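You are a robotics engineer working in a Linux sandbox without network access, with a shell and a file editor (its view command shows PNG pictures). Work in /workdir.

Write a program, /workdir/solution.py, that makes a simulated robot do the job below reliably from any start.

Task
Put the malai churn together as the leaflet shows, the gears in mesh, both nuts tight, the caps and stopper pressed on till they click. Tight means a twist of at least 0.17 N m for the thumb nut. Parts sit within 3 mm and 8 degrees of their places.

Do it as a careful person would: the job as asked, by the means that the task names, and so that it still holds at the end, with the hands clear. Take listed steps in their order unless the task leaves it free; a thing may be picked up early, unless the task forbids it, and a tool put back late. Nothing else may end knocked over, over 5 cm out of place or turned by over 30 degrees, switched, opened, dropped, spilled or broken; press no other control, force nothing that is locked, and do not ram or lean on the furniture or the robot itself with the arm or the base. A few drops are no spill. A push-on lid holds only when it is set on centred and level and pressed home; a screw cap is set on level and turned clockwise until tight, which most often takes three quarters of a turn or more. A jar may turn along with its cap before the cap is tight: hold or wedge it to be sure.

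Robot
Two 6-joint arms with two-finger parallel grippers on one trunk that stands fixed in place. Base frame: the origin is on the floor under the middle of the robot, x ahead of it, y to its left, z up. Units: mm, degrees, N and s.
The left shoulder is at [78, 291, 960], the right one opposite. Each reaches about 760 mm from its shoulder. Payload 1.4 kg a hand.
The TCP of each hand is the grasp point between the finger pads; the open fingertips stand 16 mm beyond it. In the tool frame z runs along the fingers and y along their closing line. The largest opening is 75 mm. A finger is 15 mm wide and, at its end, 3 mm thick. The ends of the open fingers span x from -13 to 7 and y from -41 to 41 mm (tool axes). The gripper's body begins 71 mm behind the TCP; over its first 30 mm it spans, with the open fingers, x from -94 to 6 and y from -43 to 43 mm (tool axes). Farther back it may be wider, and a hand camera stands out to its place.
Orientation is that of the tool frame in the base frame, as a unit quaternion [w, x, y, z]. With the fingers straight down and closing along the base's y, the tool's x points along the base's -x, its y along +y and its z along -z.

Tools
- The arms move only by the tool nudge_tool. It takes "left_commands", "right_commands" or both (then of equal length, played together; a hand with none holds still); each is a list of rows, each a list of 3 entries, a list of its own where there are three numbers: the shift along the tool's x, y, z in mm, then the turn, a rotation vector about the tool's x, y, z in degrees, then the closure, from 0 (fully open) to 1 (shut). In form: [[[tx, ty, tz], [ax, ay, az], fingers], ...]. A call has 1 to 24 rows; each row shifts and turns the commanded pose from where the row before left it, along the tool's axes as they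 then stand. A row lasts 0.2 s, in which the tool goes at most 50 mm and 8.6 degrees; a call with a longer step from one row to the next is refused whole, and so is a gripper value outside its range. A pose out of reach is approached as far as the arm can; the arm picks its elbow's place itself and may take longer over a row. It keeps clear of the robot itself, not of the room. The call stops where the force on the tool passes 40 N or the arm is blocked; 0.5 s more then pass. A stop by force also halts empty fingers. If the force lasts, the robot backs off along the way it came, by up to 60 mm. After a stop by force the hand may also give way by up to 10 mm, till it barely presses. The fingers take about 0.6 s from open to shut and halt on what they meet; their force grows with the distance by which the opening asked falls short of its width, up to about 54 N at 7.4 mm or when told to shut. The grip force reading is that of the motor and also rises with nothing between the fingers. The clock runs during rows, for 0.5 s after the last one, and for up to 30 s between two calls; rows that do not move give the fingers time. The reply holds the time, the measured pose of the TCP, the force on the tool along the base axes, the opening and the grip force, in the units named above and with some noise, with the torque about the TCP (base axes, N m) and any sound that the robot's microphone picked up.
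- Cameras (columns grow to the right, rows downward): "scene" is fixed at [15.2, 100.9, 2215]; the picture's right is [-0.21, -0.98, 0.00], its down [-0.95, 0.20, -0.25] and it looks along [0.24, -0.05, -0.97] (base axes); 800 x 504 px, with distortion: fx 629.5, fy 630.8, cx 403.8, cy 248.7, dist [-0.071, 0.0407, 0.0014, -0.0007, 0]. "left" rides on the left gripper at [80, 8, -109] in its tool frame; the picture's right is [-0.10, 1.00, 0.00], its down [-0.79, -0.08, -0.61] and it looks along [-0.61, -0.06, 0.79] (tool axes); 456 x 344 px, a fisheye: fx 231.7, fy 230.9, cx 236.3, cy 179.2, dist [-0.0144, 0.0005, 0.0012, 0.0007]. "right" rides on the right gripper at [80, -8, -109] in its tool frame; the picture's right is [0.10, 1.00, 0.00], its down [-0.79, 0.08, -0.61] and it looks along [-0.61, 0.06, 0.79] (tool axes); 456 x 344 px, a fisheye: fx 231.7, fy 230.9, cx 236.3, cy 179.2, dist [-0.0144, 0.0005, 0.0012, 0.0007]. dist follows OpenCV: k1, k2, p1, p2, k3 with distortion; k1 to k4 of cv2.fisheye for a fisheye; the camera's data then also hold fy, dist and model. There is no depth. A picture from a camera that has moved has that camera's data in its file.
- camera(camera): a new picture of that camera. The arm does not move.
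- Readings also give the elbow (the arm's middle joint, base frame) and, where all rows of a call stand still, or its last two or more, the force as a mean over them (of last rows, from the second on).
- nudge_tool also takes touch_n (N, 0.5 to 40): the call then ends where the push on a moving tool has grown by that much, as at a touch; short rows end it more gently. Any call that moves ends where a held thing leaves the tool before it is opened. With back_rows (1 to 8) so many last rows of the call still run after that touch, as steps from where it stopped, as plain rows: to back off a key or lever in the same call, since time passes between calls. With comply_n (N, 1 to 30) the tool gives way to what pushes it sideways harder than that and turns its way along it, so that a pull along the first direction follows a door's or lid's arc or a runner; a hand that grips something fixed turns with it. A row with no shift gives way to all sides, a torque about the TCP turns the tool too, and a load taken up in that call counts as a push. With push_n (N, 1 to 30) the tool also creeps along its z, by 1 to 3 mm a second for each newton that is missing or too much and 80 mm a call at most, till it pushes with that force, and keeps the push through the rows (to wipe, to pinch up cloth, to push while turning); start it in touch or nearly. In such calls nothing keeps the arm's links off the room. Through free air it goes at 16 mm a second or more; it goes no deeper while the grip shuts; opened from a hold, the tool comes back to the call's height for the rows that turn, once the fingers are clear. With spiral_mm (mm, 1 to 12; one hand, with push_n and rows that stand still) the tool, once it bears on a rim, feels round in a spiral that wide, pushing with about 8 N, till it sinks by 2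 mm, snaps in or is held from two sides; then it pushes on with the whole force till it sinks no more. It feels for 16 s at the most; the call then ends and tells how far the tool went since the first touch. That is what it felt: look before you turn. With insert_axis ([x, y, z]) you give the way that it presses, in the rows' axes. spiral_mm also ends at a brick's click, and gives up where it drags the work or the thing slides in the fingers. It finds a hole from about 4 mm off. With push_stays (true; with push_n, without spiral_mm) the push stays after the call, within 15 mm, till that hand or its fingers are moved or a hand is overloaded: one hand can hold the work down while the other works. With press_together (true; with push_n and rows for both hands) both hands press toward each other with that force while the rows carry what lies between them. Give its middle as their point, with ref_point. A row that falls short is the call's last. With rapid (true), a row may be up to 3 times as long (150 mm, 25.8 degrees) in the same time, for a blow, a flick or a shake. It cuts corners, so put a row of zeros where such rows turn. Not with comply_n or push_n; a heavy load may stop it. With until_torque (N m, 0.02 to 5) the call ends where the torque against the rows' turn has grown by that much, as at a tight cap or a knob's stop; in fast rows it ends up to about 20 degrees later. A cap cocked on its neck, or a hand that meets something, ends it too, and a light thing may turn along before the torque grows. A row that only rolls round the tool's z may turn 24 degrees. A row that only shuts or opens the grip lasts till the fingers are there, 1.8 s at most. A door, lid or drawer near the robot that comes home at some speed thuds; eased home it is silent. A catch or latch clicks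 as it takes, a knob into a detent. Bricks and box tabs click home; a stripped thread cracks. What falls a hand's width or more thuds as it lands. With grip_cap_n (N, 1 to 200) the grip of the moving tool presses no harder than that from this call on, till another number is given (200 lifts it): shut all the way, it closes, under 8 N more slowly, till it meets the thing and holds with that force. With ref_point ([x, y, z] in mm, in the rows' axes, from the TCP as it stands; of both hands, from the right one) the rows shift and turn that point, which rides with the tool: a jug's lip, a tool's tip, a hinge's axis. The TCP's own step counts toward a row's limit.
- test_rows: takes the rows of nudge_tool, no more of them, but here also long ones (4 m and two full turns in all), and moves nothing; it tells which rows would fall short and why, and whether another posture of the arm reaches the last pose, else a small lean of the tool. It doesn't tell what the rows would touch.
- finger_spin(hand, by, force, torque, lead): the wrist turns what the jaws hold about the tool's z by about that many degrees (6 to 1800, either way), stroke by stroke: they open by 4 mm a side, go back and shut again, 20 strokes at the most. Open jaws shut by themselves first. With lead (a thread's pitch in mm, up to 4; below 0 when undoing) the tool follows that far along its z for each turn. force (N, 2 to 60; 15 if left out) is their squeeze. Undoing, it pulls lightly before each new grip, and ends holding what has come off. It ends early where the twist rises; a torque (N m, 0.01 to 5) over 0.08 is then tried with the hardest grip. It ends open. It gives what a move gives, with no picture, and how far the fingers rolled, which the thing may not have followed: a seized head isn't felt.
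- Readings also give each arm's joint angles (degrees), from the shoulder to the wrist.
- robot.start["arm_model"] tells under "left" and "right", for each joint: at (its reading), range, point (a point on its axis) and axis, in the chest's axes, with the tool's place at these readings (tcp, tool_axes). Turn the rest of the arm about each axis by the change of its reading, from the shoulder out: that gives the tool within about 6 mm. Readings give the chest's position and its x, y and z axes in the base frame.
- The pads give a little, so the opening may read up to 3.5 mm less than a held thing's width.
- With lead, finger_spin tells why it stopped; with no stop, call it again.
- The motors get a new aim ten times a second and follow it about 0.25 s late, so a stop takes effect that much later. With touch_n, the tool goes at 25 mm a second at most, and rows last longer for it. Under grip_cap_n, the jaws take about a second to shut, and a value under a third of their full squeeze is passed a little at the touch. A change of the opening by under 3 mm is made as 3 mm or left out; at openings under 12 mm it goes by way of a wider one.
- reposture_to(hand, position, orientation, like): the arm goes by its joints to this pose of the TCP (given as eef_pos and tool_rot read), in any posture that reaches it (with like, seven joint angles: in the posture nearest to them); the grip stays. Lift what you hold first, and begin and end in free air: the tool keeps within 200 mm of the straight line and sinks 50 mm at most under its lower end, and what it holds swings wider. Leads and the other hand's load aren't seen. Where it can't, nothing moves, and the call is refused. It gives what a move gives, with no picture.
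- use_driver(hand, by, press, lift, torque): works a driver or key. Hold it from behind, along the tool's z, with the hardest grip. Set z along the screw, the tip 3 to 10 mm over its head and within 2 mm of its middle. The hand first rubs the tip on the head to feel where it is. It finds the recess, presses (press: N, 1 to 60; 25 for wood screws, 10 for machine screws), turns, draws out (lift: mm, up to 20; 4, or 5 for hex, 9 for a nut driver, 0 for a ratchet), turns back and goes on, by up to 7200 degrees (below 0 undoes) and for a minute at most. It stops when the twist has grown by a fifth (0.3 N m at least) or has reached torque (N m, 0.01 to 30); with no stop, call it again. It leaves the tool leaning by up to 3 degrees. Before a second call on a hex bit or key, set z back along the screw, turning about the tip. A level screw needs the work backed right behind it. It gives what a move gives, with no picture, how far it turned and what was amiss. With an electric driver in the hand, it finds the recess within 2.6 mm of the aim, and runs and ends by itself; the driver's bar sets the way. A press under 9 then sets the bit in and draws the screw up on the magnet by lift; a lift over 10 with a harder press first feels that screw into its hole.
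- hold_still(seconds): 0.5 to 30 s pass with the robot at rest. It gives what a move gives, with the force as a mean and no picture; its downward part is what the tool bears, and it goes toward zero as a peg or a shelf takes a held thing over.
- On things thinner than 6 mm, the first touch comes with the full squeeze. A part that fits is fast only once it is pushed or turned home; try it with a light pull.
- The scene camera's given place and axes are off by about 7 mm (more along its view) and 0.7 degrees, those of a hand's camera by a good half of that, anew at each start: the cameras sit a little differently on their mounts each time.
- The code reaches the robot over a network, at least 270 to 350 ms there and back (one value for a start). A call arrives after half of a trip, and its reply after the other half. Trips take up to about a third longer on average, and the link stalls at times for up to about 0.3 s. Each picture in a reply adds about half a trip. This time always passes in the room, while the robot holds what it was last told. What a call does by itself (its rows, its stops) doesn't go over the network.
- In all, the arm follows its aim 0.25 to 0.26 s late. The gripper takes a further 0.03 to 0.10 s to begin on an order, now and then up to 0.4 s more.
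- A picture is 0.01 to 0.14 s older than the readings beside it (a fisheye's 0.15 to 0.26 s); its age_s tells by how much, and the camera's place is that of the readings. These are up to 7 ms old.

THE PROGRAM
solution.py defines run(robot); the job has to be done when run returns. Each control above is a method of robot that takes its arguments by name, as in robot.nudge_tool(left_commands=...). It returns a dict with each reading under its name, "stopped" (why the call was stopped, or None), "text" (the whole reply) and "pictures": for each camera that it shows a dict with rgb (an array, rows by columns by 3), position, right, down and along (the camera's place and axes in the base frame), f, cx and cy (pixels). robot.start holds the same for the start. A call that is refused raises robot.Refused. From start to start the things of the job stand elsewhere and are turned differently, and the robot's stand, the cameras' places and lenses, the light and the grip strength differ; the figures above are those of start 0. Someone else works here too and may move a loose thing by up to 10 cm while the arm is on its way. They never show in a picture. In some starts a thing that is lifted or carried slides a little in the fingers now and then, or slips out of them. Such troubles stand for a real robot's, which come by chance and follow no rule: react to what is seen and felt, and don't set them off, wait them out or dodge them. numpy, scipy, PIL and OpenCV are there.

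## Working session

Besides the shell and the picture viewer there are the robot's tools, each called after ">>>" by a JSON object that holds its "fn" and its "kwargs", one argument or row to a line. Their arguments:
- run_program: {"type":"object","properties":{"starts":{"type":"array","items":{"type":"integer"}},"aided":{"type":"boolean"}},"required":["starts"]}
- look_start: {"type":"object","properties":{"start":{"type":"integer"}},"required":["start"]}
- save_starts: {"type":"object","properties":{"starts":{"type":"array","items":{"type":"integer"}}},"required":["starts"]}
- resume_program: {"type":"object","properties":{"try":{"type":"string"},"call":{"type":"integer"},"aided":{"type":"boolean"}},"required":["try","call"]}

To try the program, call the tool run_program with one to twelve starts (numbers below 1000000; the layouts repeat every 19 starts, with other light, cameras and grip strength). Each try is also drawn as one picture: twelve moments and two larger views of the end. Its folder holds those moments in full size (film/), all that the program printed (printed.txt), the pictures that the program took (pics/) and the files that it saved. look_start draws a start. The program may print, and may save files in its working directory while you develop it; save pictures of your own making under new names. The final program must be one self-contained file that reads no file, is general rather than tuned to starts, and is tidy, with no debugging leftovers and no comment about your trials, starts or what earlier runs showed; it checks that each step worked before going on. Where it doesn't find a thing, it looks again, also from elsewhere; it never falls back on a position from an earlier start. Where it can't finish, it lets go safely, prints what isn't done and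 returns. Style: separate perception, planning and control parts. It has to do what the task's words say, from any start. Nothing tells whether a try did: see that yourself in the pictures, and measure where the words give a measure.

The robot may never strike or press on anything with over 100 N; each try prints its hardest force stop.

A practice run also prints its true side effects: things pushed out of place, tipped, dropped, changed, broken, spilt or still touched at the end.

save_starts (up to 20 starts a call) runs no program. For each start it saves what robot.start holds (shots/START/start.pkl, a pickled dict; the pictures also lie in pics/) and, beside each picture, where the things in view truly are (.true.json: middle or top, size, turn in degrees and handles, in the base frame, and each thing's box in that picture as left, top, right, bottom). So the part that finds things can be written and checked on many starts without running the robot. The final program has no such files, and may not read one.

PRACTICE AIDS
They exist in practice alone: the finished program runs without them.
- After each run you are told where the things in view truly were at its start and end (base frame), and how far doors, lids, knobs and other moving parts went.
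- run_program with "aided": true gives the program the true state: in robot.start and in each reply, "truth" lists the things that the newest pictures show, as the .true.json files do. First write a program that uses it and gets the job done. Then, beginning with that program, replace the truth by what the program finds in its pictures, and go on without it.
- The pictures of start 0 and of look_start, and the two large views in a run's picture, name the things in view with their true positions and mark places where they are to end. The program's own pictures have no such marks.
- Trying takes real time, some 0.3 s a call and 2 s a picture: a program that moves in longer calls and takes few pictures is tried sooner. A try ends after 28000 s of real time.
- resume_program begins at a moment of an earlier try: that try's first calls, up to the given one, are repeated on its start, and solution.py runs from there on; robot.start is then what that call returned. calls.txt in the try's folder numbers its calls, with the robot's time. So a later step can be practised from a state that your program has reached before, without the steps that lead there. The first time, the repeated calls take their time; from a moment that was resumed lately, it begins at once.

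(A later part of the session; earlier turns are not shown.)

```bash
cd /workdir; grep -v -e trim -e ' pot 0\.' -e ' lid 0\.' -e ' spindle 0\.' -e ' held 0' runs/018_start7/log.txt | cut -c1-190 | head -230
```

```text
[9 0s] mount 0.8936557183883688
[17 1s] mount 0.8671565423888774
[52 5s] bearings 0.7341054278496324 0.5923815726102174 0.5480539917414851 [454.19 -52.9  739.92] 225.0 -685.0
[58 8s] examine lid [540.54 293.58] 0.73 ('lid', array([543.29, 292.91, 768.84]), 'tilt 7', False, 'TRUE [543.0, 294.0, 768.0] yaw -21 tilt 7 err [ 0.3 -1.1  0.8]') [207, 207, 208]
[65 10s] examine crank [ 339.4  -274.44] 0.58 ('crank', array([ 339.79, -275.21,  771.13]), 'tilt 0', np.True_, 'TRUE [341.0, -274.0, 771.0] yaw -171 tilt 0 err [-1.2 -1.2  0.1]') [161, 159,
[72 11s] examine paddle [456.91 118.02] 0.75 ('paddle', array([456.03, 121.62, 759.15]), 'tilt 0', np.True_, 'TRUE [456.0, 123.0, 759.0] yaw -166 tilt 0 err [ 0.  -1.4  0.2]') [166, 166, 165
[80 13s] examine paddle [278.01 239.77] 0.71 ('paddle', array([280.52, 240.23, 759.22]), 'tilt 0', np.True_, 'TRUE [280.0, 241.0, 759.0] yaw -26 tilt 0 err [ 0.5 -0.8  0.2]') [165, 272, 165]
[88 14s] examine spacer [360.23 197.02] 0.74 ('spacer', array([360.22, 197.34, 754.08]), 'tilt 0', np.True_, 'TRUE [361.0, 198.0, 754.0] yaw 69 tilt 0 err [-0.8 -0.7  0.1]') [150, 175, 149]
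[96 16s] examine gear [ 262.11 -390.55] 0.66 ('gear', array([ 261.92, -391.93,  749.12]), 'tilt 1', np.True_, 'TRUE [264.0, -391.0, 749.0] yaw 28 tilt 0 err [-2.1 -0.9  0.1]') [157, 184, 156
[102 18s] examine bush [ 342.72 -416.78] 0.59 ('bush', array([ 342.28, -412.55,  756.89]), 'tilt 0', np.True_, 'TRUE [343.0, -412.0, 757.0] yaw -159 tilt 0 err [-0.7 -0.5 -0.1]') [153, 152, 
[108 19s] examine nut [ 509.17 -317.55] 0.49 ('nut', array([ 507.21, -317.35,  757.59]), 'tilt 0', np.True_, 'TRUE [508.0, -316.0, 757.0] yaw -77 tilt 0 err [-0.8 -1.4  0.6]') [156, 155, 153
[114 21s] examine nut [ 544.25 -270.64] 0.55 ('nut', array([ 542.22, -269.85,  757.69]), 'tilt 0', np.True_, 'TRUE [543.0, -269.0, 757.0] yaw 95 tilt 0 err [-0.8 -0.9  0.7]') [154, 154, 155]
[121 23s] examine axle cap [542.34 293.17] 0.45 ('axle cap', array([540.73, 292.97, 750.91]), 'tilt 17', False, 'TRUE [444.0, -344.0, 757.0] yaw 15 tilt 0 err [ 96.7 637.   -6.1]') [152, 151
[128 25s] examine spindle cap [ 373.35 -365.9 ] 0.73 ('spindle cap', array([ 373.22, -364.94,  757.59]), 'tilt 0', np.True_, 'TRUE [374.0, -364.0, 757.0] yaw 121 tilt 0 err [-0.8 -0.9  0.6]'
[134 26s] examine stopper [ 439.91 -288.04] 0.57 ('stopper', array([ 436.57, -287.47,  757.87]), 'tilt 0', np.True_, 'TRUE [437.0, -287.0, 758.0] yaw 91 tilt 0 err [-0.4 -0.5 -0.1]') [155, 1
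[140 28s] examine ring [ 404.37 -424.83] 0.67 ('ring', array([ 405.81, -425.34,  751.86]), 'tilt 0', np.True_, 'TRUE [407.0, -424.0, 752.0] yaw 144 tilt 0 err [-1.2 -1.3 -0.1]') [151, 150, 1
[140 28s] ===== pot [454.19 -52.9  739.92] ('left', array([310., -10., 740.]))
[144 28s] confirm pot match 0.34 borne 0.59 alike 1.00 [ 1.37  0.52 -0.24  0.15 -0.1   0.47] TRUE [456.0, -51.0, 792.0] yaw 19 tilt 0 err [-0.3 -1.5 -0.2]
[146 28s]  at [-0.51  1.37  0.11 -0.01 -0.02  0.16] lean 10 [35.49 60.71 47.85 61.93 94.6  30.36]
[148 28s]  closed [-0.23 -1.38  0.22 -0.66 -0.08  0.17] 4.0 4.5
[154 29s]  put high 0.9 [-7.71 -2.15  0.86 -0.3   1.54  0.03] lean 10 [-0.8 -2.4  6.3]
[159 29s] ===== spindle ck_159 rss 265
[162 29s] confirm spindle match 0.17 borne 0.53 alike 1.00 [ 1.39 -1.21  0.02 -0.16 -0.04 -2.57] TRUE [305.0, 169.0, 810.0] yaw -92 tilt 0 err [-0.1 -2.1  0.4]
[164 29s]  at [-0.26 -0.24  1.09  0.    0.09 -0.09] lean 0 [ 32.93  15.58 116.46  47.54  90.12 -26.5 ]
[165 29s]  closed [-0.32 -0.03  1.11  0.09  0.1  -0.09] 7.0 8.1
[172 29s]  hover gap 5.2 miss [ 2.48 -2.37] turn [-0.14 -0.09 -0.08]
[180 29s]  hover gap 4.7 miss [-0.53  0.32] turn [ 0.42  0.41 -0.19]
[182 29s]  hover gap 4.9 miss [-0.   -0.04] turn [ 0.3   0.31 -0.21]
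[183 29s]  dip to 2.1 of 5.0 [-4.1  3.   1.2]
[184 29s]  dip to 9.2 of 5.0 [-2.7  3.4 -0.1]
[185 29s]  lower 13.3 10.1 [ 5.9 -7.5  0.3]
[185 29s]  DOWN [ 0.09 -0.27  1.21 -0.05 -0.11 -0.08] [ 5.9 -7.5  0.3]
[190 29s] ===== paddle ck_190 rss 265
[193 29s] confirm paddle match 0.40 borne 0.65 alike 0.88 [ 0.38 -0.96 -0.24  0.    0.17  0.13] TRUE [280.0, 241.0, 759.0] yaw -26 tilt 0 err [ 0.9 -1.7 -0. ]
[195 29s]  at [-0.86  0.08  1.02  0.13  0.16  0.12] lean 0 [ 19.28  19.81 134.78  25.47  90.54 -16.63]
[197 29s]  closed [ 0.72 -0.22  0.81  0.02 -0.15  0.21] 20.2 21.8
[204 30s]  hover gap 2.3 miss [ 1.45 -2.39] turn [-1.01 -0.16  0.19]
[211 30s]  hover gap 1.8 miss [-0.05 -0.89] turn [-0.41 -0.06  0.34]
[214 30s]  hover gap 1.7 miss [-0.73  1.08] turn [-0.9  -0.41  0.72]
[220 30s]  hover gap 2.0 miss [ 0.76 -0.69] turn [-0.96 -0.09  0.62]
[221 30s]  dip to 4.0 of 5.0 [-0.8  1.9  1. ]
[222 30s]  dip to 10.8 of 5.0 [-3.6  3.8 -0.7]
[223 30s]  lower 74.8 20.0 [ 4.4 -7.   0.1]
[224 30s]  lower 54.8 23.9 [-0.6 -0.6  2.8]
[225 30s]  lower 30.9 24.6 [-0.9 -0.7  2.1]
[226 30s]  lower 6.3 7.2 [ 0.5 -0.6  5.6]
[226 30s]  DOWN [ 0.32  0.11  9.05  0.12 -0.28 -0.09] [ 0.5 -0.6  5.6]
[231 30s] PLACED paddle 0.63 [0.3  0.04 1.95 0.14 0.17 0.94] TRUE [307.0, -15.0, 779.0] yaw -26 tilt 0 err [-2.2 -0.   2.2]
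[231 30s] ===== spacer ck_231 rss 265
[234 30s] confirm spacer match 0.36 borne 0.70 alike 0.83 [ 0.85 -0.52 -0.    0.01 -0.04  0.  ] TRUE [361.0, 198.0, 754.0] yaw 69 tilt 0 err [ 0.1 -1.2  0.1]
[236 30s]  at [ 0.66 -0.58  1.43  0.08 -0.1  -0.08] lean 0 [ 19.56  35.32 110.09  34.18  90.65   0.53]
[237 30s]  closed [ 0.57 -1.02  1.63  0.1  -0.14 -0.12] 18.7 19.7
[244 30s]  hover gap 3.4 miss [ 0.9  -1.67] turn [ 0.03  0.1  -0.52]
[248 30s]  hover gap 3.0 miss [-0.61  0.43] turn [ 0.47  0.21 -0.61]
[252 30s]  hover gap 3.1 miss [-0.05  1.49] turn [-0.28 -0.09  0.27]
[258 31s]  hover gap 3.5 miss [-0.19 -0.27] turn [-0.83  0.26  0.69]
[259 31s]  dip to 6.0 of 5.0 [-1.3  3.   0.1]
[260 31s]  lower 67.4 23.5 [ 4.7 -7.9 -0.3]
[261 31s]  lower 43.9 23.9 [0.7 0.2 3.4]
[262 31s]  lower 20.0 19.8 [-0.4 -1.   2.2]
[262 31s]  DOWN [-0.09 -0.38  4.12  0.21 -0.04 -0.1 ] [-0.4 -1.   2.2]
[267 31s] PLACED spacer 0.53 [ 0.26  0.12  0.73 -0.16  0.06  0.  ] TRUE [307.0, -15.0, 792.0] yaw 20 tilt 0 err [-1.4 -0.7  0.9]
[267 31s] ===== paddle ck_267 rss 265
[270 31s] confirm paddle match 0.39 borne 0.76 alike 0.88 [ 0.68 -0.22 -0.11 -0.08  0.07  0.18] TRUE [456.0, 123.0, 759.0] yaw -166 tilt 0 err [ 0.7 -1.6  0. ]
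[272 31s]  at [-1.31 -1.57  2.27  0.01  0.09 -0.04] lean 0 [23.54 56.45 68.39 54.51 90.17 12.97]
[274 31s]  closed [ 0.17 -0.59  1.97  0.46 -0.37 -0.06] 20.9 21.8
[281 31s]  hover gap 4.7 miss [ 1.18 -0.73] turn [ 0.17  0.   -0.33]
[284 31s]  hover gap 4.5 miss [0.01 0.48] turn [ 0.28  0.37 -0.1 ]
[285 31s]  dip to 4.9 of 5.0 [-3.   1.3  0.3]
[286 31s]  dip to 7.3 of 5.0 [-1.6  1.7  1.3]
[287 31s]  lower 60.2 23.4 [0.8 0.5 3.1]
[288 31s]  lower 36.8 24.2 [1.8 0.4 4. ]
[289 31s]  lower 12.6 12.6 [0.5 0.5 2.5]
[289 31s]  DOWN [ 0.11 -0.6   1.96 -0.09 -0.1   0.04] [0.5 0.5 2.5]
[294 31s] PLACED paddle 0.57 [-0.14  0.36 -0.81 -0.19  0.1  -0.07] TRUE [306.0, -15.0, 806.0] yaw -149 tilt 0 err [-1.  -0.5 -1.3]
[294 31s] ===== lid ck_294 rss 265
[294 32s] RESTAGE lid tilt 7 -> 0 score 19.2 [405. 270. 750.] cost 0.0
[297 32s] confirm lid match 0.41 borne 0.69 alike 0.93 [ 0.2   0.22 -0.11  0.06 -0.08  0.1 ] TRUE [543.0, 294.0, 768.0] yaw -21 tilt 7 err [ 0.5 -0.9  0.7]
[299 32s]  at [ 0.86 -0.86  1.18 -0.15 -0.28 -0.09] lean 13 [-4.   59.01 61.53 45.97 88.3  -4.45]
[300 32s]  dip 1.2 0.9248732938694957
[303 32s]  closed [ 0.74 -1.26 -0.28  0.29 -0.17 -0.11] 9.0 9.8
[309 32s]  put high 0.1 [-1.77 -1.61  0.11 -0.15  0.28 -0.2 ] lean 19 [-0.5 -1.6  4.7]
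[319 34s] examine lid [403.88 268.21] 0.64 ('lid', array([403.87, 268.63, 769.08]), 'tilt 0', np.True_, 'TRUE [403.0, 270.0, 769.0] yaw -24 tilt 0 err [ 0.9 -1.4  0.1]') [208, 207, 207]
[322 34s] confirm lid match 0.32 borne 0.72 alike 0.97 [-0.27  0.08 -0.05  0.1  -0.01 -2.21] TRUE [403.0, 270.0, 769.0] yaw -24 tilt 0 err [ 0.6 -1.3  0. ]
[324 34s]  at [ 0.62 -0.63  1.53 -0.1  -0.3  -0.03] lean 0 [-0.29 40.78 96.15 42.49 91.15 -4.08]
[325 34s]  closed [ 1.   -0.51  1.64 -0.06 -0.37 -0.03] 8.8 9.8
[332 34s]  hover gap 1.5 miss [1.12 0.93] turn [-0.26 -0.27 -0.08]
[337 34s]  hover gap 0.7 miss [-0.77  0.87] turn [-0.59  0.26  0.2 ]
[345 34s]  hover gap 0.5 miss [ 0.03 -0.24] turn [-1.23  0.45 -0.01]
[346 34s]  dip to 2.3 of 5.0 [-0.3 -0.1  1.4]
[347 34s]  dip to 5.7 of 5.0 [0.4 0.8 0.8]
[350 35s]  hover gap 5.8 miss [ 2.95 -0.2 ] turn [0.25 0.09 0.1 ]
[354 35s]  hover gap 5.4 miss [ 0.08 -0.31] turn [ 0.19  0.73 -0.1 ]
[355 35s]  dip to 5.5 of 5.0 [-4.1  3.1 -0.8]
[356 35s]  lower 14.6 13.0 [-0.9 -0.3  2.2]
[356 35s]  DOWN [-0.51 -0.77 -0.41  0.12  0.17 -0.13] [-0.9 -0.3  2.2]
[361 35s] ===== ring ck_361 rss 265
[365 35s] confirm ring match 0.37 borne 0.67 alike 0.65 [ 0.18 -0.36 -0.09  0.01  0.01 -0.  ] TRUE [407.0, -424.0, 752.0] yaw 144 tilt 0 err [-1.  -1.7 -0.2]
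[367 35s]  at [-1.44  1.8   1.55  0.15  0.51 -0.09] lean 0 [-21.42  43.05  95.6   39.87  86.69  -2.43]
[369 35s]  dip 1.0 0.1990721908107389
[370 35s]  dip 0.8 -0.03748614710502807
[371 35s]  dip 0.9 0.09296566439081744
[372 35s]  dip 0.8 -0.0027899412011720415
[373 35s]  dip 0.8 -0.00015961714734658017
[374 35s]  closed [ 1.07 -0.19  0.75 -0.23 -0.06 -0.22] 20.2 22.7
[381 35s]  hover gap 5.1 miss [1.31 0.94] turn [ 0.38 -0.15 -0.26]
[383 36s]  hover gap 5.0 miss [-0.18  0.09] turn [ 0.48  0.17 -0.27]
[384 36s]  dip to 4.0 of 5.0 [-2.7 -3.9  1.8]
[385 36s]  dip to 6.4 of 5.0 [-0.9 -1.5  1.7]
[386 36s]  lower 17.4 17.2 [ 6.4  7.9 -0.2]
[386 36s]  DOWN [-0.18 -0.09  2.14 -0.04 -0.21 -0.06] [ 6.4  7.9 -0.2]
[391 36s] PLACED ring 0.60 [-0.02  0.06 -1.03  0.11 -0.14  0.  ] TRUE [324.0, 24.0, 838.0] yaw -153 tilt 0 err [-0.4  0.6 -0.8]
[391 36s] ===== bush ck_391 rss 265
[394 36s] confirm bush match 0.23 borne 0.25 alike 0.61 [-2.29 -0.04  0.04  0.03 -0.03  0.  ] TRUE [343.0, -412.0, 757.0] yaw -159 tilt 0 err [-3.  -0.6 -0.1]
[396 36s]  at [ 0.97  1.08  2.32 -0.21  0.1   0.39] lean 0 [-22.83  30.4  115.71  31.71  87.01  -5.22]
[398 36s]  dip 2.5 0.7104004838402034
[399 36s]  dip 1.8 0.21771995111305387
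[400 36s]  closed [ 0.13 -0.16  1.54 -0.53  0.32  0.35] 22.4 23.6
[407 36s]  hover gap 3.6 miss [1.35 0.9 ] turn [ 0.44 -0.12 -0.14]
[415 37s]  hover gap 3.9 miss [-0.14 -0.15] turn [ 0.29 -0.   -0.12]
[416 37s]  dip to 5.7 of 5.0 [-3.7 -3.   0.9]
[419 37s]  hover gap 3.7 miss [1.09 0.39] turn [ 0.13 -0.34  0.28]
[427 37s]  hover gap 4.2 miss [ 0.6  -0.59] turn [ 0.23 -0.39  0.45]
[433 37s]  hover gap 4.6 miss [-0.07  0.34] turn [ 0.41 -0.2   0.28]
[434 37s]  dip to -0.0 of 4.2 [-2.5 -4.4  4.7]
[435 37s]  dip to 0.1 of 4.2 [-5.2 -6.9  5. ]
[436 37s]  dip to 0.2 of 4.2 [-4.7 -4.6  6. ]
[437 37s]  dip to 0.6 of 4.2 [-4.8 -5.3  8. ]
[439 37s]  wiggled to 6.0 of 4.2 [-2.9 -3.1  4.7]
[440 37s]  lower 2.3 -0.9 [4.1 5.9 1.4]
[440 37s]  DOWN [-0.38 -0.67  1.21 -0.14  0.11 -0.16] [4.1 5.9 1.4]
[442 37s]    press 8 [-1.9 -0.8 10.1] [302.58 -17.37 850.23] 3.478128607690536 21.3 
[443 37s]  PRESSED [ 0.21 -0.85  0.79 -0.08  0.06 -0.13] [-0.4 -0.8 -0.4]
[444 37s]    press 14 [-0.3  0.7 18.2] [302.77 -17.15 849.59] 3.4531558678471015 21.3 
[445 37s]  PRESSED [ 0.9  -1.05  0.04 -0.07  0.07 -0.28] [0.4 0.  0.7]
[446 37s]    press 20 [-2.5 -1.1 22.6] [302.67 -17.6  848.99] 3.2944561219071318 21.3 
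[447 37s]  PRESSED [ 0.35 -0.96 -0.2  -0.2   0.05 -0.17] [-4.1 -3.3  0.3]
[448 37s]    press 26 [-2.4  0.4 28.5] [300.36 -19.02 846.47] 2.7024611730275296 21.3 
[449 37s]  PRESSED [ 0.68 -0.5  -0.03 -0.18 -0.11 -0.08] [-1.7 -1.5  1.8]
[454 37s] PLACED bush 0.48 [-0.13 -0.21  0.7   0.17 -0.05  0.  ] TRUE [306.0, -15.0, 832.0] yaw -109 tilt 0 err [-0.8 -0.4  0.3]
[454 37s] ===== stopper ck_454 rss 265
[457 38s] confirm stopper match 0.37 borne 0.52 alike 0.84 [-0.52 -0.12  0.01  0.07  0.1   0.  ] TRUE [437.0, -287.0, 758.0] yaw 91 tilt 0 err [-0.9 -0.6 -0.1]
[459 38s]  at [-0.21  0.79  1.14 -0.2   0.18 -0.27] lean 0 [ 0.25 43.43 92.94 42.04 86.36  2.12]
[460 38s]  closed [ 0.21  0.82  1.2  -0.21  0.08 -0.34] 24.6 26.0
[467 38s]  hover gap 4.2 miss [0.78 1.22] turn [ 0.51 -0.03  0.19]
[474 38s]  hover gap 4.3 miss [-0.04  0.02] turn [ 0.25 -0.02  0.3 ]
[475 38s]  dip to 4.1 of 4.0 [-3.8 -3.8  2.9]
[476 38s]  lower 3.9 -0.9 [3.9 5.8 2.3]
[476 38s]  DOWN [-0.57 -1.2   2.8  -0.49  0.18  0.29] [3.9 5.8 2.3]
[478 38s]    press 8 [-0.3  0.7 11.4] [288.91 -47.75 851.54] 1.2215765048750598 24.6 
[479 38s]  PRESSED [ 0.66 -1.27  2.12 -0.27  0.07  0.08] [ 1.  -0.7  2.9]
[480 38s]    !! None  snap
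[480 38s]    press 14 [-0.8  0.2 18.4] [288.62 -48.44 850.2 ] 1.0715573510781553 24.6  snap
[481 38s]  PRESSED [ 0.23 -1.22  1.22 -0.24  0.12  0.13] [0.2 0.2 1.2]
[486 38s] PLACED stopper 0.54 [ 0.12  0.1  -1.33 -0.27  0.15 -0.  ] TRUE [290.0, -48.0, 833.0] yaw 153 tilt 0 err [-0.2  0.2 -1.4]
[486 38s] ===== nut ck_486 rss 265
[490 39s] confirm nut match 0.29 borne 0.40 alike 0.70 [-0.36 -1.13  0.13  0.01 -0.01 -0.  ] TRUE [543.0, -269.0, 757.0] yaw 95 tilt 0 err [-1.1 -2.   0.8]
[492 39s]  at [ 5.32  1.4   5.38  0.17 -0.77  0.06] lean 0 [  5.33  66.22  48.55  62.31  86.06 -38.5 ]
[494 39s]  dip 10.4 10.901216451957339
[495 39s]  closed [ 0.13 -0.35 -0.68 -0.39  1.12 -0.  ] 23.8 25.1
[502 39s]  hover gap 3.4 miss [ 0.56 -0.01] turn [ 0.03 -0.04  0.02]
[507 39s]  hover gap 3.4 miss [-0.5  -0.35] turn [ 0.11  0.21 -0.04]
[509 39s]  hover gap 3.7 miss [0.04 0.06] turn [ 0.21  0.09 -0.03]
[510 39s]  dip to 1.8 of 5.0 [-6.3 -6.   2.8]
[511 39s]  dip to 7.3 of 5.0 [-4.6 -5.1  1.7]
[512 39s]  lower 2.1 -0.5 [7.3 6.5 2.3]
[512 39s]  DOWN [ 1.97  0.08  4.61 -0.45 -0.17 -0.01] [7.3 6.5 2.3]
[515 39s]  SPIN None fingers rolled: 127.0; strokes: 5 [387.22 -42.94 846.77] 129.8764656762808
[517 39s]    !! the grip shut on nothing 
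[517 39s]  SPIN the grip shut on nothing fingers rolled: 2.0; strokes: 2; stopped: the grip shut on nothing [373.12 -41.15 846.53] 117.48454851242391
[521 39s] PLACED nut 0.21 [ 0.63  0.11  1.7   0.12 -0.01 -0.  ] TRUE [375.0, -45.0, 844.0] yaw -15 tilt 0 err [-2.7 -1.2 -2.2]
[521 39s] ===== nut ck_521 rss 265
[524 40s] confirm nut match 0.36 borne 0.49 alike 0.81 [-0.2   0.12  0.06 -0.02 -0.    0.  ] TRUE [508.0, -316.0, 757.0] yaw -77 tilt 0 err [-1.  -1.2  0.7]
[526 40s]  at [-0.5   0.32  1.05  0.07  0.28  0.05] lean 0 [-3.53 58.92 64.07 55.17 86.4  -1.63]
[527 40s]  closed [ 0.04 -0.05  1.1   0.15  0.17  0.07] 23.3 25.1
[535 40s]  hover gap 4.0 miss [1.11 0.75] turn [-0.17 -0.15 -0.32]
[539 40s]  hover gap 4.0 miss [ 0.1 -0.1] turn [-0.32  0.03 -0.4 ]
[540 40s]  dip to 6.7 of 5.0 [-3.2 -4.5  1.3]
[541 40s]  lower 2.7 -0.3 [5.3 6.6 1.7]
[541 40s]  DOWN [-0.34 -1.56  5.06 -0.46  0.1   0.18] [5.3 6.6 1.7]
[544 40s]    !! the arm has no room for the strokes 
[544 40s]  SPIN the arm has no room for the strokes fingers rolled: 117.0; strokes: 5; stopped: the arm has no room for the strokes [247.64  22.67 849.48] 128.74715793677603
[548 40s] PLACED nut 0.37 [ 0.15 -0.39  3.67 -0.01  0.13  0.  ] TRUE [240.0, 13.0, 844.0] yaw -128 tilt 0 err [-0.3  1.8  1.8]
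[548 40s] ===== crank ck_548 rss 265
[551 41s] confirm crank match 0.22 borne 0.61 alike 0.87 [ 1.71 -0.29 -0.02  0.09  0.02 -0.01] TRUE [341.0, -275.0, 771.0] yaw -171 tilt 0 err [ 0.5 -0.5  0.1]
[553 41s]  at [-1.61  0.5   1.07 -0.15  0.06  0.24] lean 0 [ -6.08  24.88 122.5   30.91  86.67  33.19]
[555 41s]  closed [ 0.34  0.03  1.08 -0.21 -0.49  0.21] 13.4 14.8
[564 41s]  hover gap 0.7 miss [2.31 3.12] turn [ 0.68 -0.12  0.37]
[569 41s]  hover gap 0.5 miss [-0.09 -0.24] turn [0.   0.41 0.1 ]
[570 41s]  dip to 6.2 of 5.0 [-0.8 -3.2  0.6]
[571 41s]  lower 17.3 15.1 [3.7 9.  0.7]
[571 41s]  DOWN [-0.83 -0.78  0.34 -0.38 -0.09  0.14] [3.7 9.  0.7]
[576 41s] PLACED crank 0.51 [ 0.14 -0.09  0.34  0.18 -0.12 -0.28] TRUE [324.0, 24.0, 861.0] yaw -24 tilt 0 err [-0.6 -0.6  0.1]
[576 41s] ===== gear ck_576 rss 265
[579 42s] confirm gear match 0.22 borne 0.58 alike 0.53 [ 0.85 -0.22 -0.02  0.06  0.08 -0.34] TRUE [264.0, -391.0, 749.0] yaw 28 tilt 0 err [-1.2 -1.2  0.1]
[581 42s]  at [-0.37  0.83  1.22  0.06  0.09 -0.17] lean 1 [-17.19  14.78 143.51  19.51  86.56 -58.8 ]
[584 42s]  closed [ 1.15  0.41  1.4  -0.36 -0.16  0.04] 16.7 18.4
[591 42s]  hover gap 3.9 miss [1.94 1.13] turn [0.05 0.23 0.43]
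[594 42s]  hover gap 3.1 miss [-0.02 -0.47] turn [-0.27  0.37  0.33]
[595 42s]  dip to 5.3 of 5.0 [-2.  -3.2  1. ]
[596 42s]  lower 22.8 21.6 [0.7 1.8 6.3]
[596 42s]  DOWN [-1.31 -2.21 -0.7  -0.78  0.53 -0.25] [0.7 1.8 6.3]
[601 42s] PLACED gear 0.47 [ 0.    0.04 -0.71 -0.01  0.14 -0.13] TRUE [306.0, -16.0, 848.0] yaw 48 tilt 0 err [-0.8 -0.8  0.5]
[601 42s] ===== spindle cap ck_601 rss 265
[604 42s] confirm spindle cap match 0.35 borne 0.50 alike 0.88 [ 0.31 -0.45 -0.05  0.03  0.06 -0.  ] TRUE [374.0, -364.0, 757.0] yaw 121 tilt 0 err [-0.5 -1.4  0.5]
[606 42s]  at [-1.36  1.35  0.83 -0.17 -0.1  -0.06] lean 0 [-14.35  34.14 111.19  32.83  86.58   6.01]
[608 42s]  closed [ 0.86 -0.11  0.64 -0.72 -0.6   0.01] 15.0 15.9
[615 43s]  hover gap 3.7 miss [ 2.21 -0.16] turn [-0.05  0.2   0.5 ]
[623 43s]  hover gap 4.1 miss [-1.59  0.52] turn [0.42 1.01 0.84]
[628 43s]  hover gap 4.2 miss [ 1.04 -0.47] turn [-0.22  0.66  1.11]
[631 43s]  hover gap 4.4 miss [ 0.05 -0.01] turn [0.04 0.93 1.13]
[632 43s]  dip to 5.4 of 5.0 [-2.4 -2.6  0.5]
[633 43s]  lower 5.0 1.6 [5.1 7.4 1.4]
[633 43s]  DOWN [-0.24  0.49  1.39 -0.1  -0.12 -0.22] [5.1 7.4 1.4]
[635 43s]    press 8 [ 0.9 -0.9 11.4] [304.98 -13.51 878.22] 0.5968979799779106 15.0 
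[636 43s]  PRESSED [-1.18  0.96  1.13 -0.08 -0.12 -0.01] [1.2 0.6 1.9]
[637 43s]    !! None  snap
[637 43s]    press 14 [ 0.1 -0.6 17.6] [306.19 -14.89 876.96] 0.8379009511561151 15.0  snap
[638 43s]  PRESSED [ 1.29  0.25 -0.27 -0.39 -0.78 -0.07] [-2.  -2.2  0.7]
[643 43s] PLACED spindle cap 0.45 [ 0.46 -0.    1.58  0.06 -0.04  0.  ] TRUE [307.0, -16.0, 865.0] yaw -169 tilt 0 err [-2.3  0.3  2.3]
[643 43s] ===== axle cap ck_643 rss 265
[643 44s] RESTAGE axle cap tilt 17 -> 0 score 11.8 [405. 240. 750.] cost 2.0
[648 44s] confirm axle cap match 0.14 borne 0.12 alike 0.12 [-3.   -5.61 -0.03 -0.04 -0.57  0.  ] TRUE [444.0, -344.0, 757.0] yaw 15 tilt 0 err [ 93.7 631.4  -6.1]
[648 44s] TROUBLE the axle cap is not where it was ck_648 rss 265
[663 47s] examine axle cap [259.56  24.72] 0.29 ('axle cap', array([266.81,  20.89, 747.54]), 'tilt 0', np.True_, 'TRUE [444.0, -344.0, 757.0] yaw 15 tilt 0 err [-177.2  364.9   -9.5]') [276
[663 47s] Traceback (most recent call last):
  File "solution.py", line 2151, in do
    if self.try_step(place):
       ~~~~~~~~~~~~~^^^^^^^
  File "solution.py", line 2137, in try_step
```

View /workdir/start0/pics/000_scene.png

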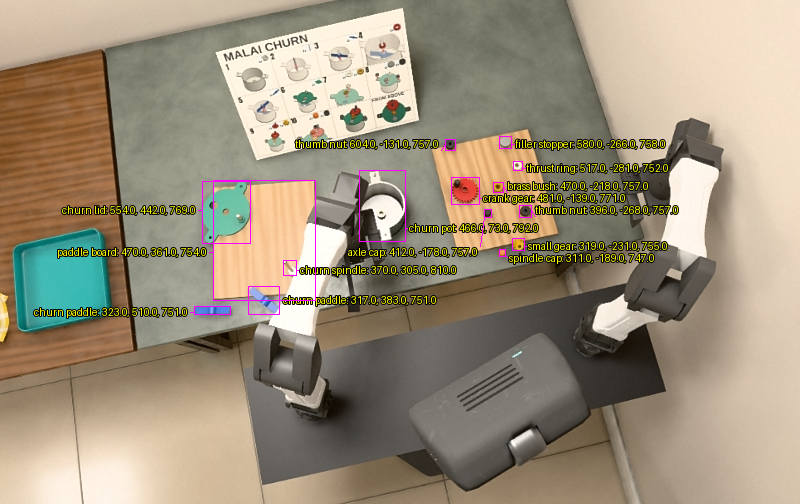

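```bash
cd /workdir; grep -v -e trim -e ' pot 0\.' -e ' lid 0\.' -e ' spindle 0\.' -e ' held 0' runs/020_start7/log.txt | cut -c1-170 | sed -n '11,200p' | awk 'NR<16 || NR>42'; echo; grep -v -e trim -e ' pot 0\.' -e ' lid 0\.' -e ' spindle 0\.' -e ' held 0' runs/021_start7/log.txt | cut -c1-170
```

```text
[23 2s]  dip to 7.5 of 5.0 [-4.6 -4.5  5.3]
[24 2s]  lower 1.9 -0.8 [7.8 6.6 0.9]
[24 2s]  DOWN [ 1.59  0.31  4.69 -0.03 -0.66  0.08] [7.8 6.6 0.9]
[28 2s] NUT 0 TRUE [372.0, -47.0, 844.0] yaw 97 tilt 0 err [-1.9 -0.2  0.1] [([306.0, -15.0, 792.0], -26.0)]
[31 2s]  shut [ 1.03  0.23 -2.53] 24.2 13.8
[32 2s]  turned [ 1.01 -0.24 -3.04] 0.1 j6 -25 lag 0.032 24.2 [0.07, -0.01, 0.08] [-6.9 -5.2  0. ]
[33 2s]  turned [ 2.11 -0.08 -2.66] 0.4 j6 38 lag 0.017 24.2 [0.17, 0.06, 0.12] [8.2 4.3 0.2]
[34 2s]  turned [ 1.92 -0.58 -2.87] 0.2 j6 96 lag 0.037 24.2 [0.02, -0.22, 0.11] [ 6.   4.4 -0.5]
[37 2s] NUT 1 TRUE [372.0, -47.0, 844.0] yaw -102 tilt 0 err [-1.8 -0.9  0.1] [([306.0, -15.0, 792.0], -26.0)]
[41 2s]  shut [ 1.1   1.09 -2.18] 23.3 12.5
[42 2s]  turned [ 0.75  0.57 -2.98] 0.0 j6 -25 lag 0.016 23.1 [0.11, -0.04, 0.12] [-7.5 -5.   0. ]
[43 2s]  turned [ 2.16  0.38 -2.63] 0.7 j6 39 lag 0.012 23.1 [-0.08, 0.18, 0.06] [ 7.   5.2 -0.2]
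[44 2s]  turned [ 2.06 -0.47 -2.66] 0.4 j6 96 lag 0.019 23.1 [-0.13, -0.07, 0.09] [6.8 4.7 0.5]
[47 3s] NUT 2 TRUE [372.0, -48.0, 843.0] yaw 57 tilt 0 err [-1.8 -0.3  0.5] [([306.0, -15.0, 792.0], -26.0)]
[51 3s]  shut [ 0.71  1.2  -2.52] 24.0 13.0
[114 4s]  turned [ 1.55  0.22 -3.22] 0.6 j6 96 lag 0.006 24.0 [-0.17, 0.0, 0.11] [ 5.6  4.  -0.1]
[117 4s] NUT 8 TRUE [371.0, -48.0, 840.0] yaw -51 tilt 0 err [-1.1 -0.5  1.2] [([306.0, -16.0, 792.0], -27.0)]
[123 4s]  shut [ 0.88  0.52 -1.94] 23.8 13.4
[124 4s]  turned [ 0.61  0.36 -2.99] 0.1 j6 -25 lag 0.002 23.8 [0.04, 0.06, 0.07] [-5.9 -6.5  0.1]
[125 4s]  turned [ 1.98  0.33 -2.49] 0.7 j6 38 lag 0.029 23.8 [0.23, -0.02, 0.05] [ 7.3  4.3 -0.1]
[126 4s]  turned [ 1.58 -0.08 -2.51] 0.5 j6 96 lag 0.006 23.8 [-0.06, -0.07, 0.1] [ 6.7  4.1 -0.2]
[129 4s] NUT 9 TRUE [371.0, -48.0, 839.0] yaw 107 tilt 0 err [-1.3 -0.7  1.9] [([306.0, -16.0, 792.0], -27.0)]
[134 4s]  shut [ 0.99  0.97 -2.97] 23.5 12.9
[135 4s]  turned [ 1.13  0.55 -3.5 ] 0.3 j6 -25 lag 0.019 23.3 [0.06, -0.13, 0.11] [-7.9 -6.6 -0.4]
[136 4s]  turned [ 2.27  0.24 -3.04] 0.9 j6 39 lag -0.007 23.3 [0.12, 0.11, 0.1] [8.4 5.5 0.4]
[137 4s]  turned [ 2.14 -0.53 -2.83] 0.7 j6 96 lag 0.026 23.1 [-0.12, -0.09, 0.08] [ 6.9  3.4 -0.7]
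[140 4s] NUT 10 TRUE [371.0, -49.0, 839.0] yaw -89 tilt 0 err [-1.6  0.5  1.1] [([306.0, -16.0, 792.0], -27.0)]
[147 4s]  shut [ 0.37  1.32 -3.36] 24.2 11.3
[148 4s]  turned [ 1.53  1.13 -3.71] 0.6 j6 -25 lag 0.022 24.2 [0.05, -0.03, 0.1] [-6.  -5.7  0.7]
[149 5s]  turned [ 3.22  0.03 -3.54] 1.1 j6 38 lag 0.027 24.2 [0.26, 0.04, 0.11] [7.7 3.7 1. ]
[150 5s]  turned [ 0.56  2.72 -3.15] 0.7 j6 96 lag -0.020 23.1 [-0.17, 0.04, 0.12] [7.4 5.4 1. ]
[153 5s] NUT 11 TRUE [371.0, -49.0, 838.0] yaw 94 tilt 0 err [-0.9  0.3  2.6] [([306.0, -16.0, 792.0], -27.0)]
[158 5s]  shut [ 0.37  1.03 -2.4 ] 24.2 13.4
[159 5s]  turned [ 4.17 10.12 -2.77] 2.6 j6 -26 lag 0.065 20.5 [0.02, 0.08, 0.21] [-7.  -4.4 -1. ]
[160 5s]    !! stopped in row 6 (right hand): the held thing left the tool; the commanded pose is now the measured one 
[161 5s] TROUBLE the right arm fell short: stopped in row 6 (right hand): the held thing left the tool; the commanded pose is now the measured one ck_161 rss 323
[164 6s] confirm nut match 0.24 borne 0.41 alike 0.65 [-1.27 -3.82 -0.03 -0.   -0.    0.  ] TRUE [371.0, -51.0, 838.0] yaw 84 tilt 0 err [-2.2 -1.6  2.5]
[166 6s]  at [-1.43  0.34  0.76 -0.18  0.08  0.16] lean 0 [38.83 39.42 80.19 58.58 85.69 -6.  ]
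[169 6s]  closed [-0.36  0.04  0.7  -0.41 -0.31  0.12] 24.2 25.1
[170 6s]    !! stopped in row 7 (right hand): the held thing left the tool; the commanded pose is now the measured one 
[171 6s] TROUBLE the right arm fell short: stopped in row 7 (right hand): the held thing left the tool; the commanded pose is now the measured one ck_171 rss 323
[171 6s] Traceback (most recent call last):
  File "solution.py", line 2302, in run
    try: _run(lg)
         ~~~~^^^^
  File "solution.py", line 2249, in run
    job.do(place)
    ~~~~~~^^^^^^^
  File "solution.py", line 2162, in do
    self.recover(trouble)
    ~~~~~~~~~~~~^^^^^^^^^
  File "solution.py", line 2150, in recover
    raise trouble
  File "solution.py", line 2158, in do
    if self.try_step(place):
       ~~~~~~~~~~~~~^^^^^^^
  File "solution.py", line 2142, in try_step
    self.handler.mount(arm, part, plan[1], place, plan[2])
    ~~~~~~~~~~~~~~~~~~^^^^^^^^^^^^^^^^^^^^^^^^^^^^^^^^^^^^
  File "solution.py", line 2053, in mount
    self.pick(arm, part, grip)
    ~~~~~~~~~^^^^^^^^^^^^^^^^^
  File "solution.py", line 1990, in pick
    mover.rise(arm, 35)
    ~~~~~~~~~~^^^^^^^^^
  File "solution.py", line 1818, in rise
    arm.follow(leg, pace=0.5, free=False)
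    ~~~~~~~~~~^^^^^^^^^^^^^^^^^^^^^^^^^^^
  File "solution.py", line 1681, in follow
    self.send(aims + aims[-1:], **options)
    ~~~~~~~~~^^^^^^^^^^^^^^^^^^^^^^^^^^^^^
  File "solution.py", line 2286, in send
    try: return _send(self, aims, **o)
                ~~~~~^^^^^^^^^^^^^^^^^
  File "solution.py", line 1649, in send
    raise Trouble(f"the {self.hand} arm fell short: {reply['stopped'] or 'out of reach'}")
<run_path>.Trouble: the right arm fell short: stopped in row 7 (right hand): the held thing left the tool; the commanded pose is now the measured one


[9 2s]  shut [ 1.28 -0.75  0.53] 23.8 50.3 TRUE [371.0, -51.0, 838.0] yaw 84 tilt 0 err [-0.9  2.3  2.6] [([306.0, -17.0, 792.0], -28.0)]
[10 2s]   t 0.10 gave 0.0 lag 0.079 23.8 [-0.05, -0.1, 0.3] [-1.32 -2.31 -0.02] [-0.06 -0.03  0.01] j6 -33.6
[11 2s]      TRUE [371.0, -51.0, 838.0] yaw 84 tilt 0 err [-0.9  2.3  2.6] [([306.0, -17.0, 792.0], -28.0)]
[12 2s]   t 0.15 gave 0.6 lag 0.107 23.8 [0.06, 0.34, 0.31] [-0.74 -2.58 -0.05] [-0.1   0.03 -0.02] j6 -33.0
[13 2s]   t 0.15 gave 0.5 lag 0.111 23.8 [0.11, 0.13, 0.3] [-3.99 -4.85 -0.14] [-0.5  -0.59  0.13] j6 -32.5
[14 2s]   t 0.15 gave 0.5 lag 0.115 23.8 [0.16, 0.28, 0.28] [-3.97 -5.22  0.13] [-0.49 -0.61  0.04] j6 -32.1
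[15 2s]      TRUE [370.0, -52.0, 838.0] yaw 82 tilt 0 err [0.1 3.3 2.6] [([306.0, -17.0, 792.0], -28.0)]
[16 2s]   t 0.20 gave 1.0 lag 0.131 23.8 [0.13, 0.19, 0.35] [-4.19 -5.74  0.07] [-0.71 -0.89  0.  ] j6 -31.2
[17 2s]   t 0.20 gave 0.8 lag 0.138 23.5 [0.15, 0.21, 0.31] [-3.83 -5.2  -0.04] [-0.93 -1.13  0.  ] j6 -30.4
[18 2s]   t 0.20 gave 0.7 lag 0.151 23.5 [-0.06, -0.07, 0.35] [-3.71 -3.92  0.13] [-0.98 -1.33  0.06] j6 -29.8
[19 2s]   t 0.20 gave 0.7 lag 0.148 23.5 [0.12, 0.26, 0.29] [-4.14 -4.87 -0.1 ] [-0.98 -1.55  0.08] j6 -29.1
[20 2s]   t 0.20 gave 0.7 lag 0.152 23.5 [0.06, 0.26, 0.34] [-5.81 -5.69 -0.06] [-1.21 -1.72  0.02] j6 -28.5
[21 2s]      TRUE [370.0, -53.0, 838.0] yaw 80 tilt 0 err [0.1 4.3 2.6] [([306.0, -17.0, 792.0], -29.0)]
[22 2s]   t 0.25 gave 1.3 lag 0.160 23.5 [-0.01, 0.07, 0.38] [-5.48 -5.95 -0.21] [-1.36 -2.03 -0.02] j6 -27.3
[23 2s]   t 0.25 gave 1.3 lag 0.154 23.5 [0.1, 0.24, 0.33] [-5.03 -6.25 -0.2 ] [-1.95 -2.1  -0.02] j6 -26.0
[24 2s]   t 0.25 gave 1.8 lag 0.130 23.5 [0.08, 0.22, 0.26] [-5.15 -5.78  0.31] [-2.18 -2.57 -0.1 ] j6 -24.4
[25 2s]   t 0.25 gave 1.6 lag 0.136 23.3 [0.11, 0.28, 0.29] [-6.44 -6.61 -0.05] [-2.13 -2.59 -0.14] j6 -23.0
[26 2s]   t 0.25 gave 2.2 lag 0.100 23.1 [0.06, 0.2, 0.28] [-5.89 -6.41 -0.03] [-1.93 -2.44 -0.17] j6 -21.0
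[27 2s]      TRUE [368.0, -54.0, 838.0] yaw 77 tilt 0 err [2.1 5.3 2.6] [([305.0, -18.0, 792.0], -30.0)]
[28 2s]   t 0.30 gave 3.2 lag 0.083 22.9 [0.03, 0.25, 0.2] [-5.72 -5.7  -0.11] [-1.63 -2.31 -0.28] j6 -18.1
[29 2s]   t 0.30 gave 3.8 lag 0.040 22.4 [0.03, 0.31, 0.08] [-5.29 -5.41  0.01] [-1.19 -1.43 -0.4 ] j6 -14.7
[30 2s]   t 0.30 gave 2.6 lag 0.108 22.2 [0.15, 0.0, 0.33] [-7.03 -6.86  0.02] [-1.41 -1.01 -0.52] j6 -12.3
[31 2s]   t 0.30 gave 1.8 lag 0.168 22.0 [-0.03, 0.18, 0.4] [-4.   -4.26  0.22] [-1.11 -0.71 -0.2 ] j6 -10.6
[32 2s]   t 0.30 gave 1.8 lag 0.177 22.0 [0.08, 0.21, 0.44] [-4.08 -4.61  0.35] [-1.18 -0.86 -0.26] j6 -9.0
[33 2s]      TRUE [368.0, -55.0, 838.0] yaw 74 tilt 0 err [2.1 6.3 2.6] [([305.0, -18.0, 792.0], -30.0)]
[45 2s]  shut [ 0.83 -0.65  0.01] 23.8 50.1 TRUE [368.0, -55.0, 838.0] yaw 74 tilt 0 err [2.1 6.3 2.6] [([305.0, -18.0, 792.0], -30.0)]
[46 2s]   t 0.25 gave 1.5 lag 0.119 23.8 [0.22, -0.14, 0.35] [-1.71 -2.88 -1.09] [-1.63 -1.11  0.33] j6 -32.3
[47 2s]   t 0.25 gave 1.2 lag 0.159 23.8 [0.04, 0.01, 0.35] [-5.69 -5.19  0.41] [-2.4  -1.81 -0.1 ] j6 -31.1
[48 2s]   t 0.25 gave 1.1 lag 0.174 23.8 [0.06, 0.14, 0.45] [-5.66 -4.73  0.1 ] [-2.72 -2.15 -0.07] j6 -30.2
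[49 2s]   t 0.25 gave 1.0 lag 0.181 23.8 [0.01, 0.14, 0.44] [-3.48 -3.55  0.13] [-2.51 -2.15 -0.11] j6 -29.3
[50 2s]   t 0.25 gave 1.1 lag 0.172 23.8 [0.15, 0.19, 0.39] [-6.94 -6.62  0.17] [-3.12 -2.35 -0.1 ] j6 -28.2
[51 2s]      TRUE [365.0, -57.0, 838.0] yaw 68 tilt 0 err [5.1 8.3 2.6] [([303.0, -18.0, 792.0], -32.0)]
[52 2s]   t 0.35 gave 2.4 lag 0.183 23.8 [0.12, 0.13, 0.47] [-6.5  -6.87 -0.09] [-4.42 -3.44  0.07] j6 -26.1
[53 2s]   t 0.35 gave 1.9 lag 0.211 23.8 [0.06, -0.06, 0.48] [-6.42 -6.52  0.19] [-4.83 -3.94 -0.01] j6 -24.3
[54 2s]   t 0.35 gave 1.9 lag 0.217 23.8 [0.03, -0.02, 0.51] [-7.5  -7.05  0.31] [-5.04 -4.15 -0.03] j6 -22.6
[55 2s]   t 0.35 gave 2.0 lag 0.206 23.8 [0.06, 0.01, 0.54] [-7.24 -7.13  0.  ] [-6.23 -4.8  -0.02] j6 -20.7
[56 2s]   t 0.35 gave 2.0 lag 0.207 23.8 [0.04, -0.03, 0.55] [-7.52 -6.72  0.13] [-7.02 -5.8  -0.06] j6 -18.8
[57 2s]      TRUE [361.0, -61.0, 838.0] yaw 59 tilt 0 err [ 9.1 12.3  2.6] [([301.0, -18.0, 792.0], -36.0)]
[58 2s]   t 0.45 gave 3.4 lag 0.206 23.8 [0.09, 0.16, 0.48] [-6.62 -6.57  0.14] [-9.24 -7.31  0.12] j6 -15.7
[59 2s]   t 0.45 gave 3.4 lag 0.215 23.8 [0.13, 0.03, 0.54] [-8.06 -7.37  0.19] [-9.8  -7.48  0.  ] j6 -12.6
[60 2s]   t 0.45 gave 3.8 lag 0.187 23.8 [0.21, 0.22, 0.47] [-5.68 -6.08  0.11] [-10.17  -7.37  -0.04] j6 -9.1
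[61 2s]   t 0.45 gave 4.1 lag 0.171 23.8 [0.08, 0.21, 0.39] [-7.15 -6.94 -0.04] [-10.27  -7.56  -0.14] j6 -5.5
[62 2s]   t 0.45 gave 4.9 lag 0.120 23.5 [0.1, 0.24, 0.31] [-6.23 -6.89  0.06] [-10.    -7.08  -0.28] j6 -1.1
[63 2s]      TRUE [356.0, -64.0, 838.0] yaw 53 tilt 0 err [14.1 15.3  2.6] [([299.0, -18.0, 792.0], -39.0)]
[64 2s]   t 0.55 gave 7.5 lag 0.051 22.4 [0.19, 0.27, 0.11] [-7.38 -7.16  0.05] [-8.58 -6.53 -0.28] j6 5.5
[65 2s]   t 0.55 gave 4.7 lag 0.220 22.0 [0.18, 0.08, 0.43] [-7.09 -6.56  0.12] [-7.5  -6.45 -0.38] j6 9.5
[66 2s]   t 0.55 gave 4.5 lag 0.222 22.0 [0.37, 0.06, 0.42] [-6.34 -6.45  0.36] [-12.71  -8.96   0.84] j6 13.8
[67 2s]   t 0.55 gave 4.2 lag 0.241 22.0 [0.35, 0.09, 0.52] [-5.25 -4.4  -0.01] [-17.49 -10.58   2.05] j6 17.8
[68 2s]   t 0.55 gave 3.8 lag 0.269 22.0 [0.17, -0.01, 0.6] [-2.51 -1.48 -0.82] [-21.15 -10.92   3.62] j6 21.4
[69 2s]      TRUE [342.0, -67.0, 842.0] yaw 43 tilt 2 err [28.1 18.3 -1.4] [([292.0, -15.0, 794.0], -47.0)]
[70 2s]   t 0.70 gave 5.4 lag 0.314 22.2 [0.23, -0.02, 0.63] [0.42 0.7  0.82] [-25.43 -11.19   4.54] j6 26.4
[71 2s]   t 0.70 gave 5.6 lag 0.331 22.4 [0.38, -0.01, 0.57] [2.99 1.88 2.44] [-29.2  -12.79   3.54] j6 31.2
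[72 2s]   t 0.70 gave 4.9 lag 0.345 22.7 [0.3, 0.08, 0.62] [2.5  0.74 1.69] [-31.77 -13.6    3.32] j6 35.8
[73 2s]   t 0.70 gave 5.5 lag 0.334 23.1 [0.33, 0.18, 0.53] [4.05 1.35 1.44] [-31.09 -15.03   1.9 ] j6 40.6
[74 2s]    !! stopped in row 4 (right hand): the held thing left the tool; the commanded pose is now the measured one 
[75 2s] Traceback (most recent call last):
  File "solution.py", line 2298, in run
    try: _run(lg)
         ~~~~^^^^
  File "solution.py", line 2239, in run
    arm.send([(aim + arm.aim) / 2, aim, aim, aim])
    ~~~~~~~~^^^^^^^^^^^^^^^^^^^^^^^^^^^^^^^^^^^^^^
  File "solution.py", line 2282, in send
    try: return _send(self, aims, **o)
                ~~~~~^^^^^^^^^^^^^^^^^
  File "solution.py", line 1649, in send
    raise Trouble(f"the {self.hand} arm fell short: {reply['stopped'] or 'out of reach'}")
<run_path>.Trouble: the right arm fell short: stopped in row 4 (right hand): the held thing left the tool; the commanded pose is now the measured one
```

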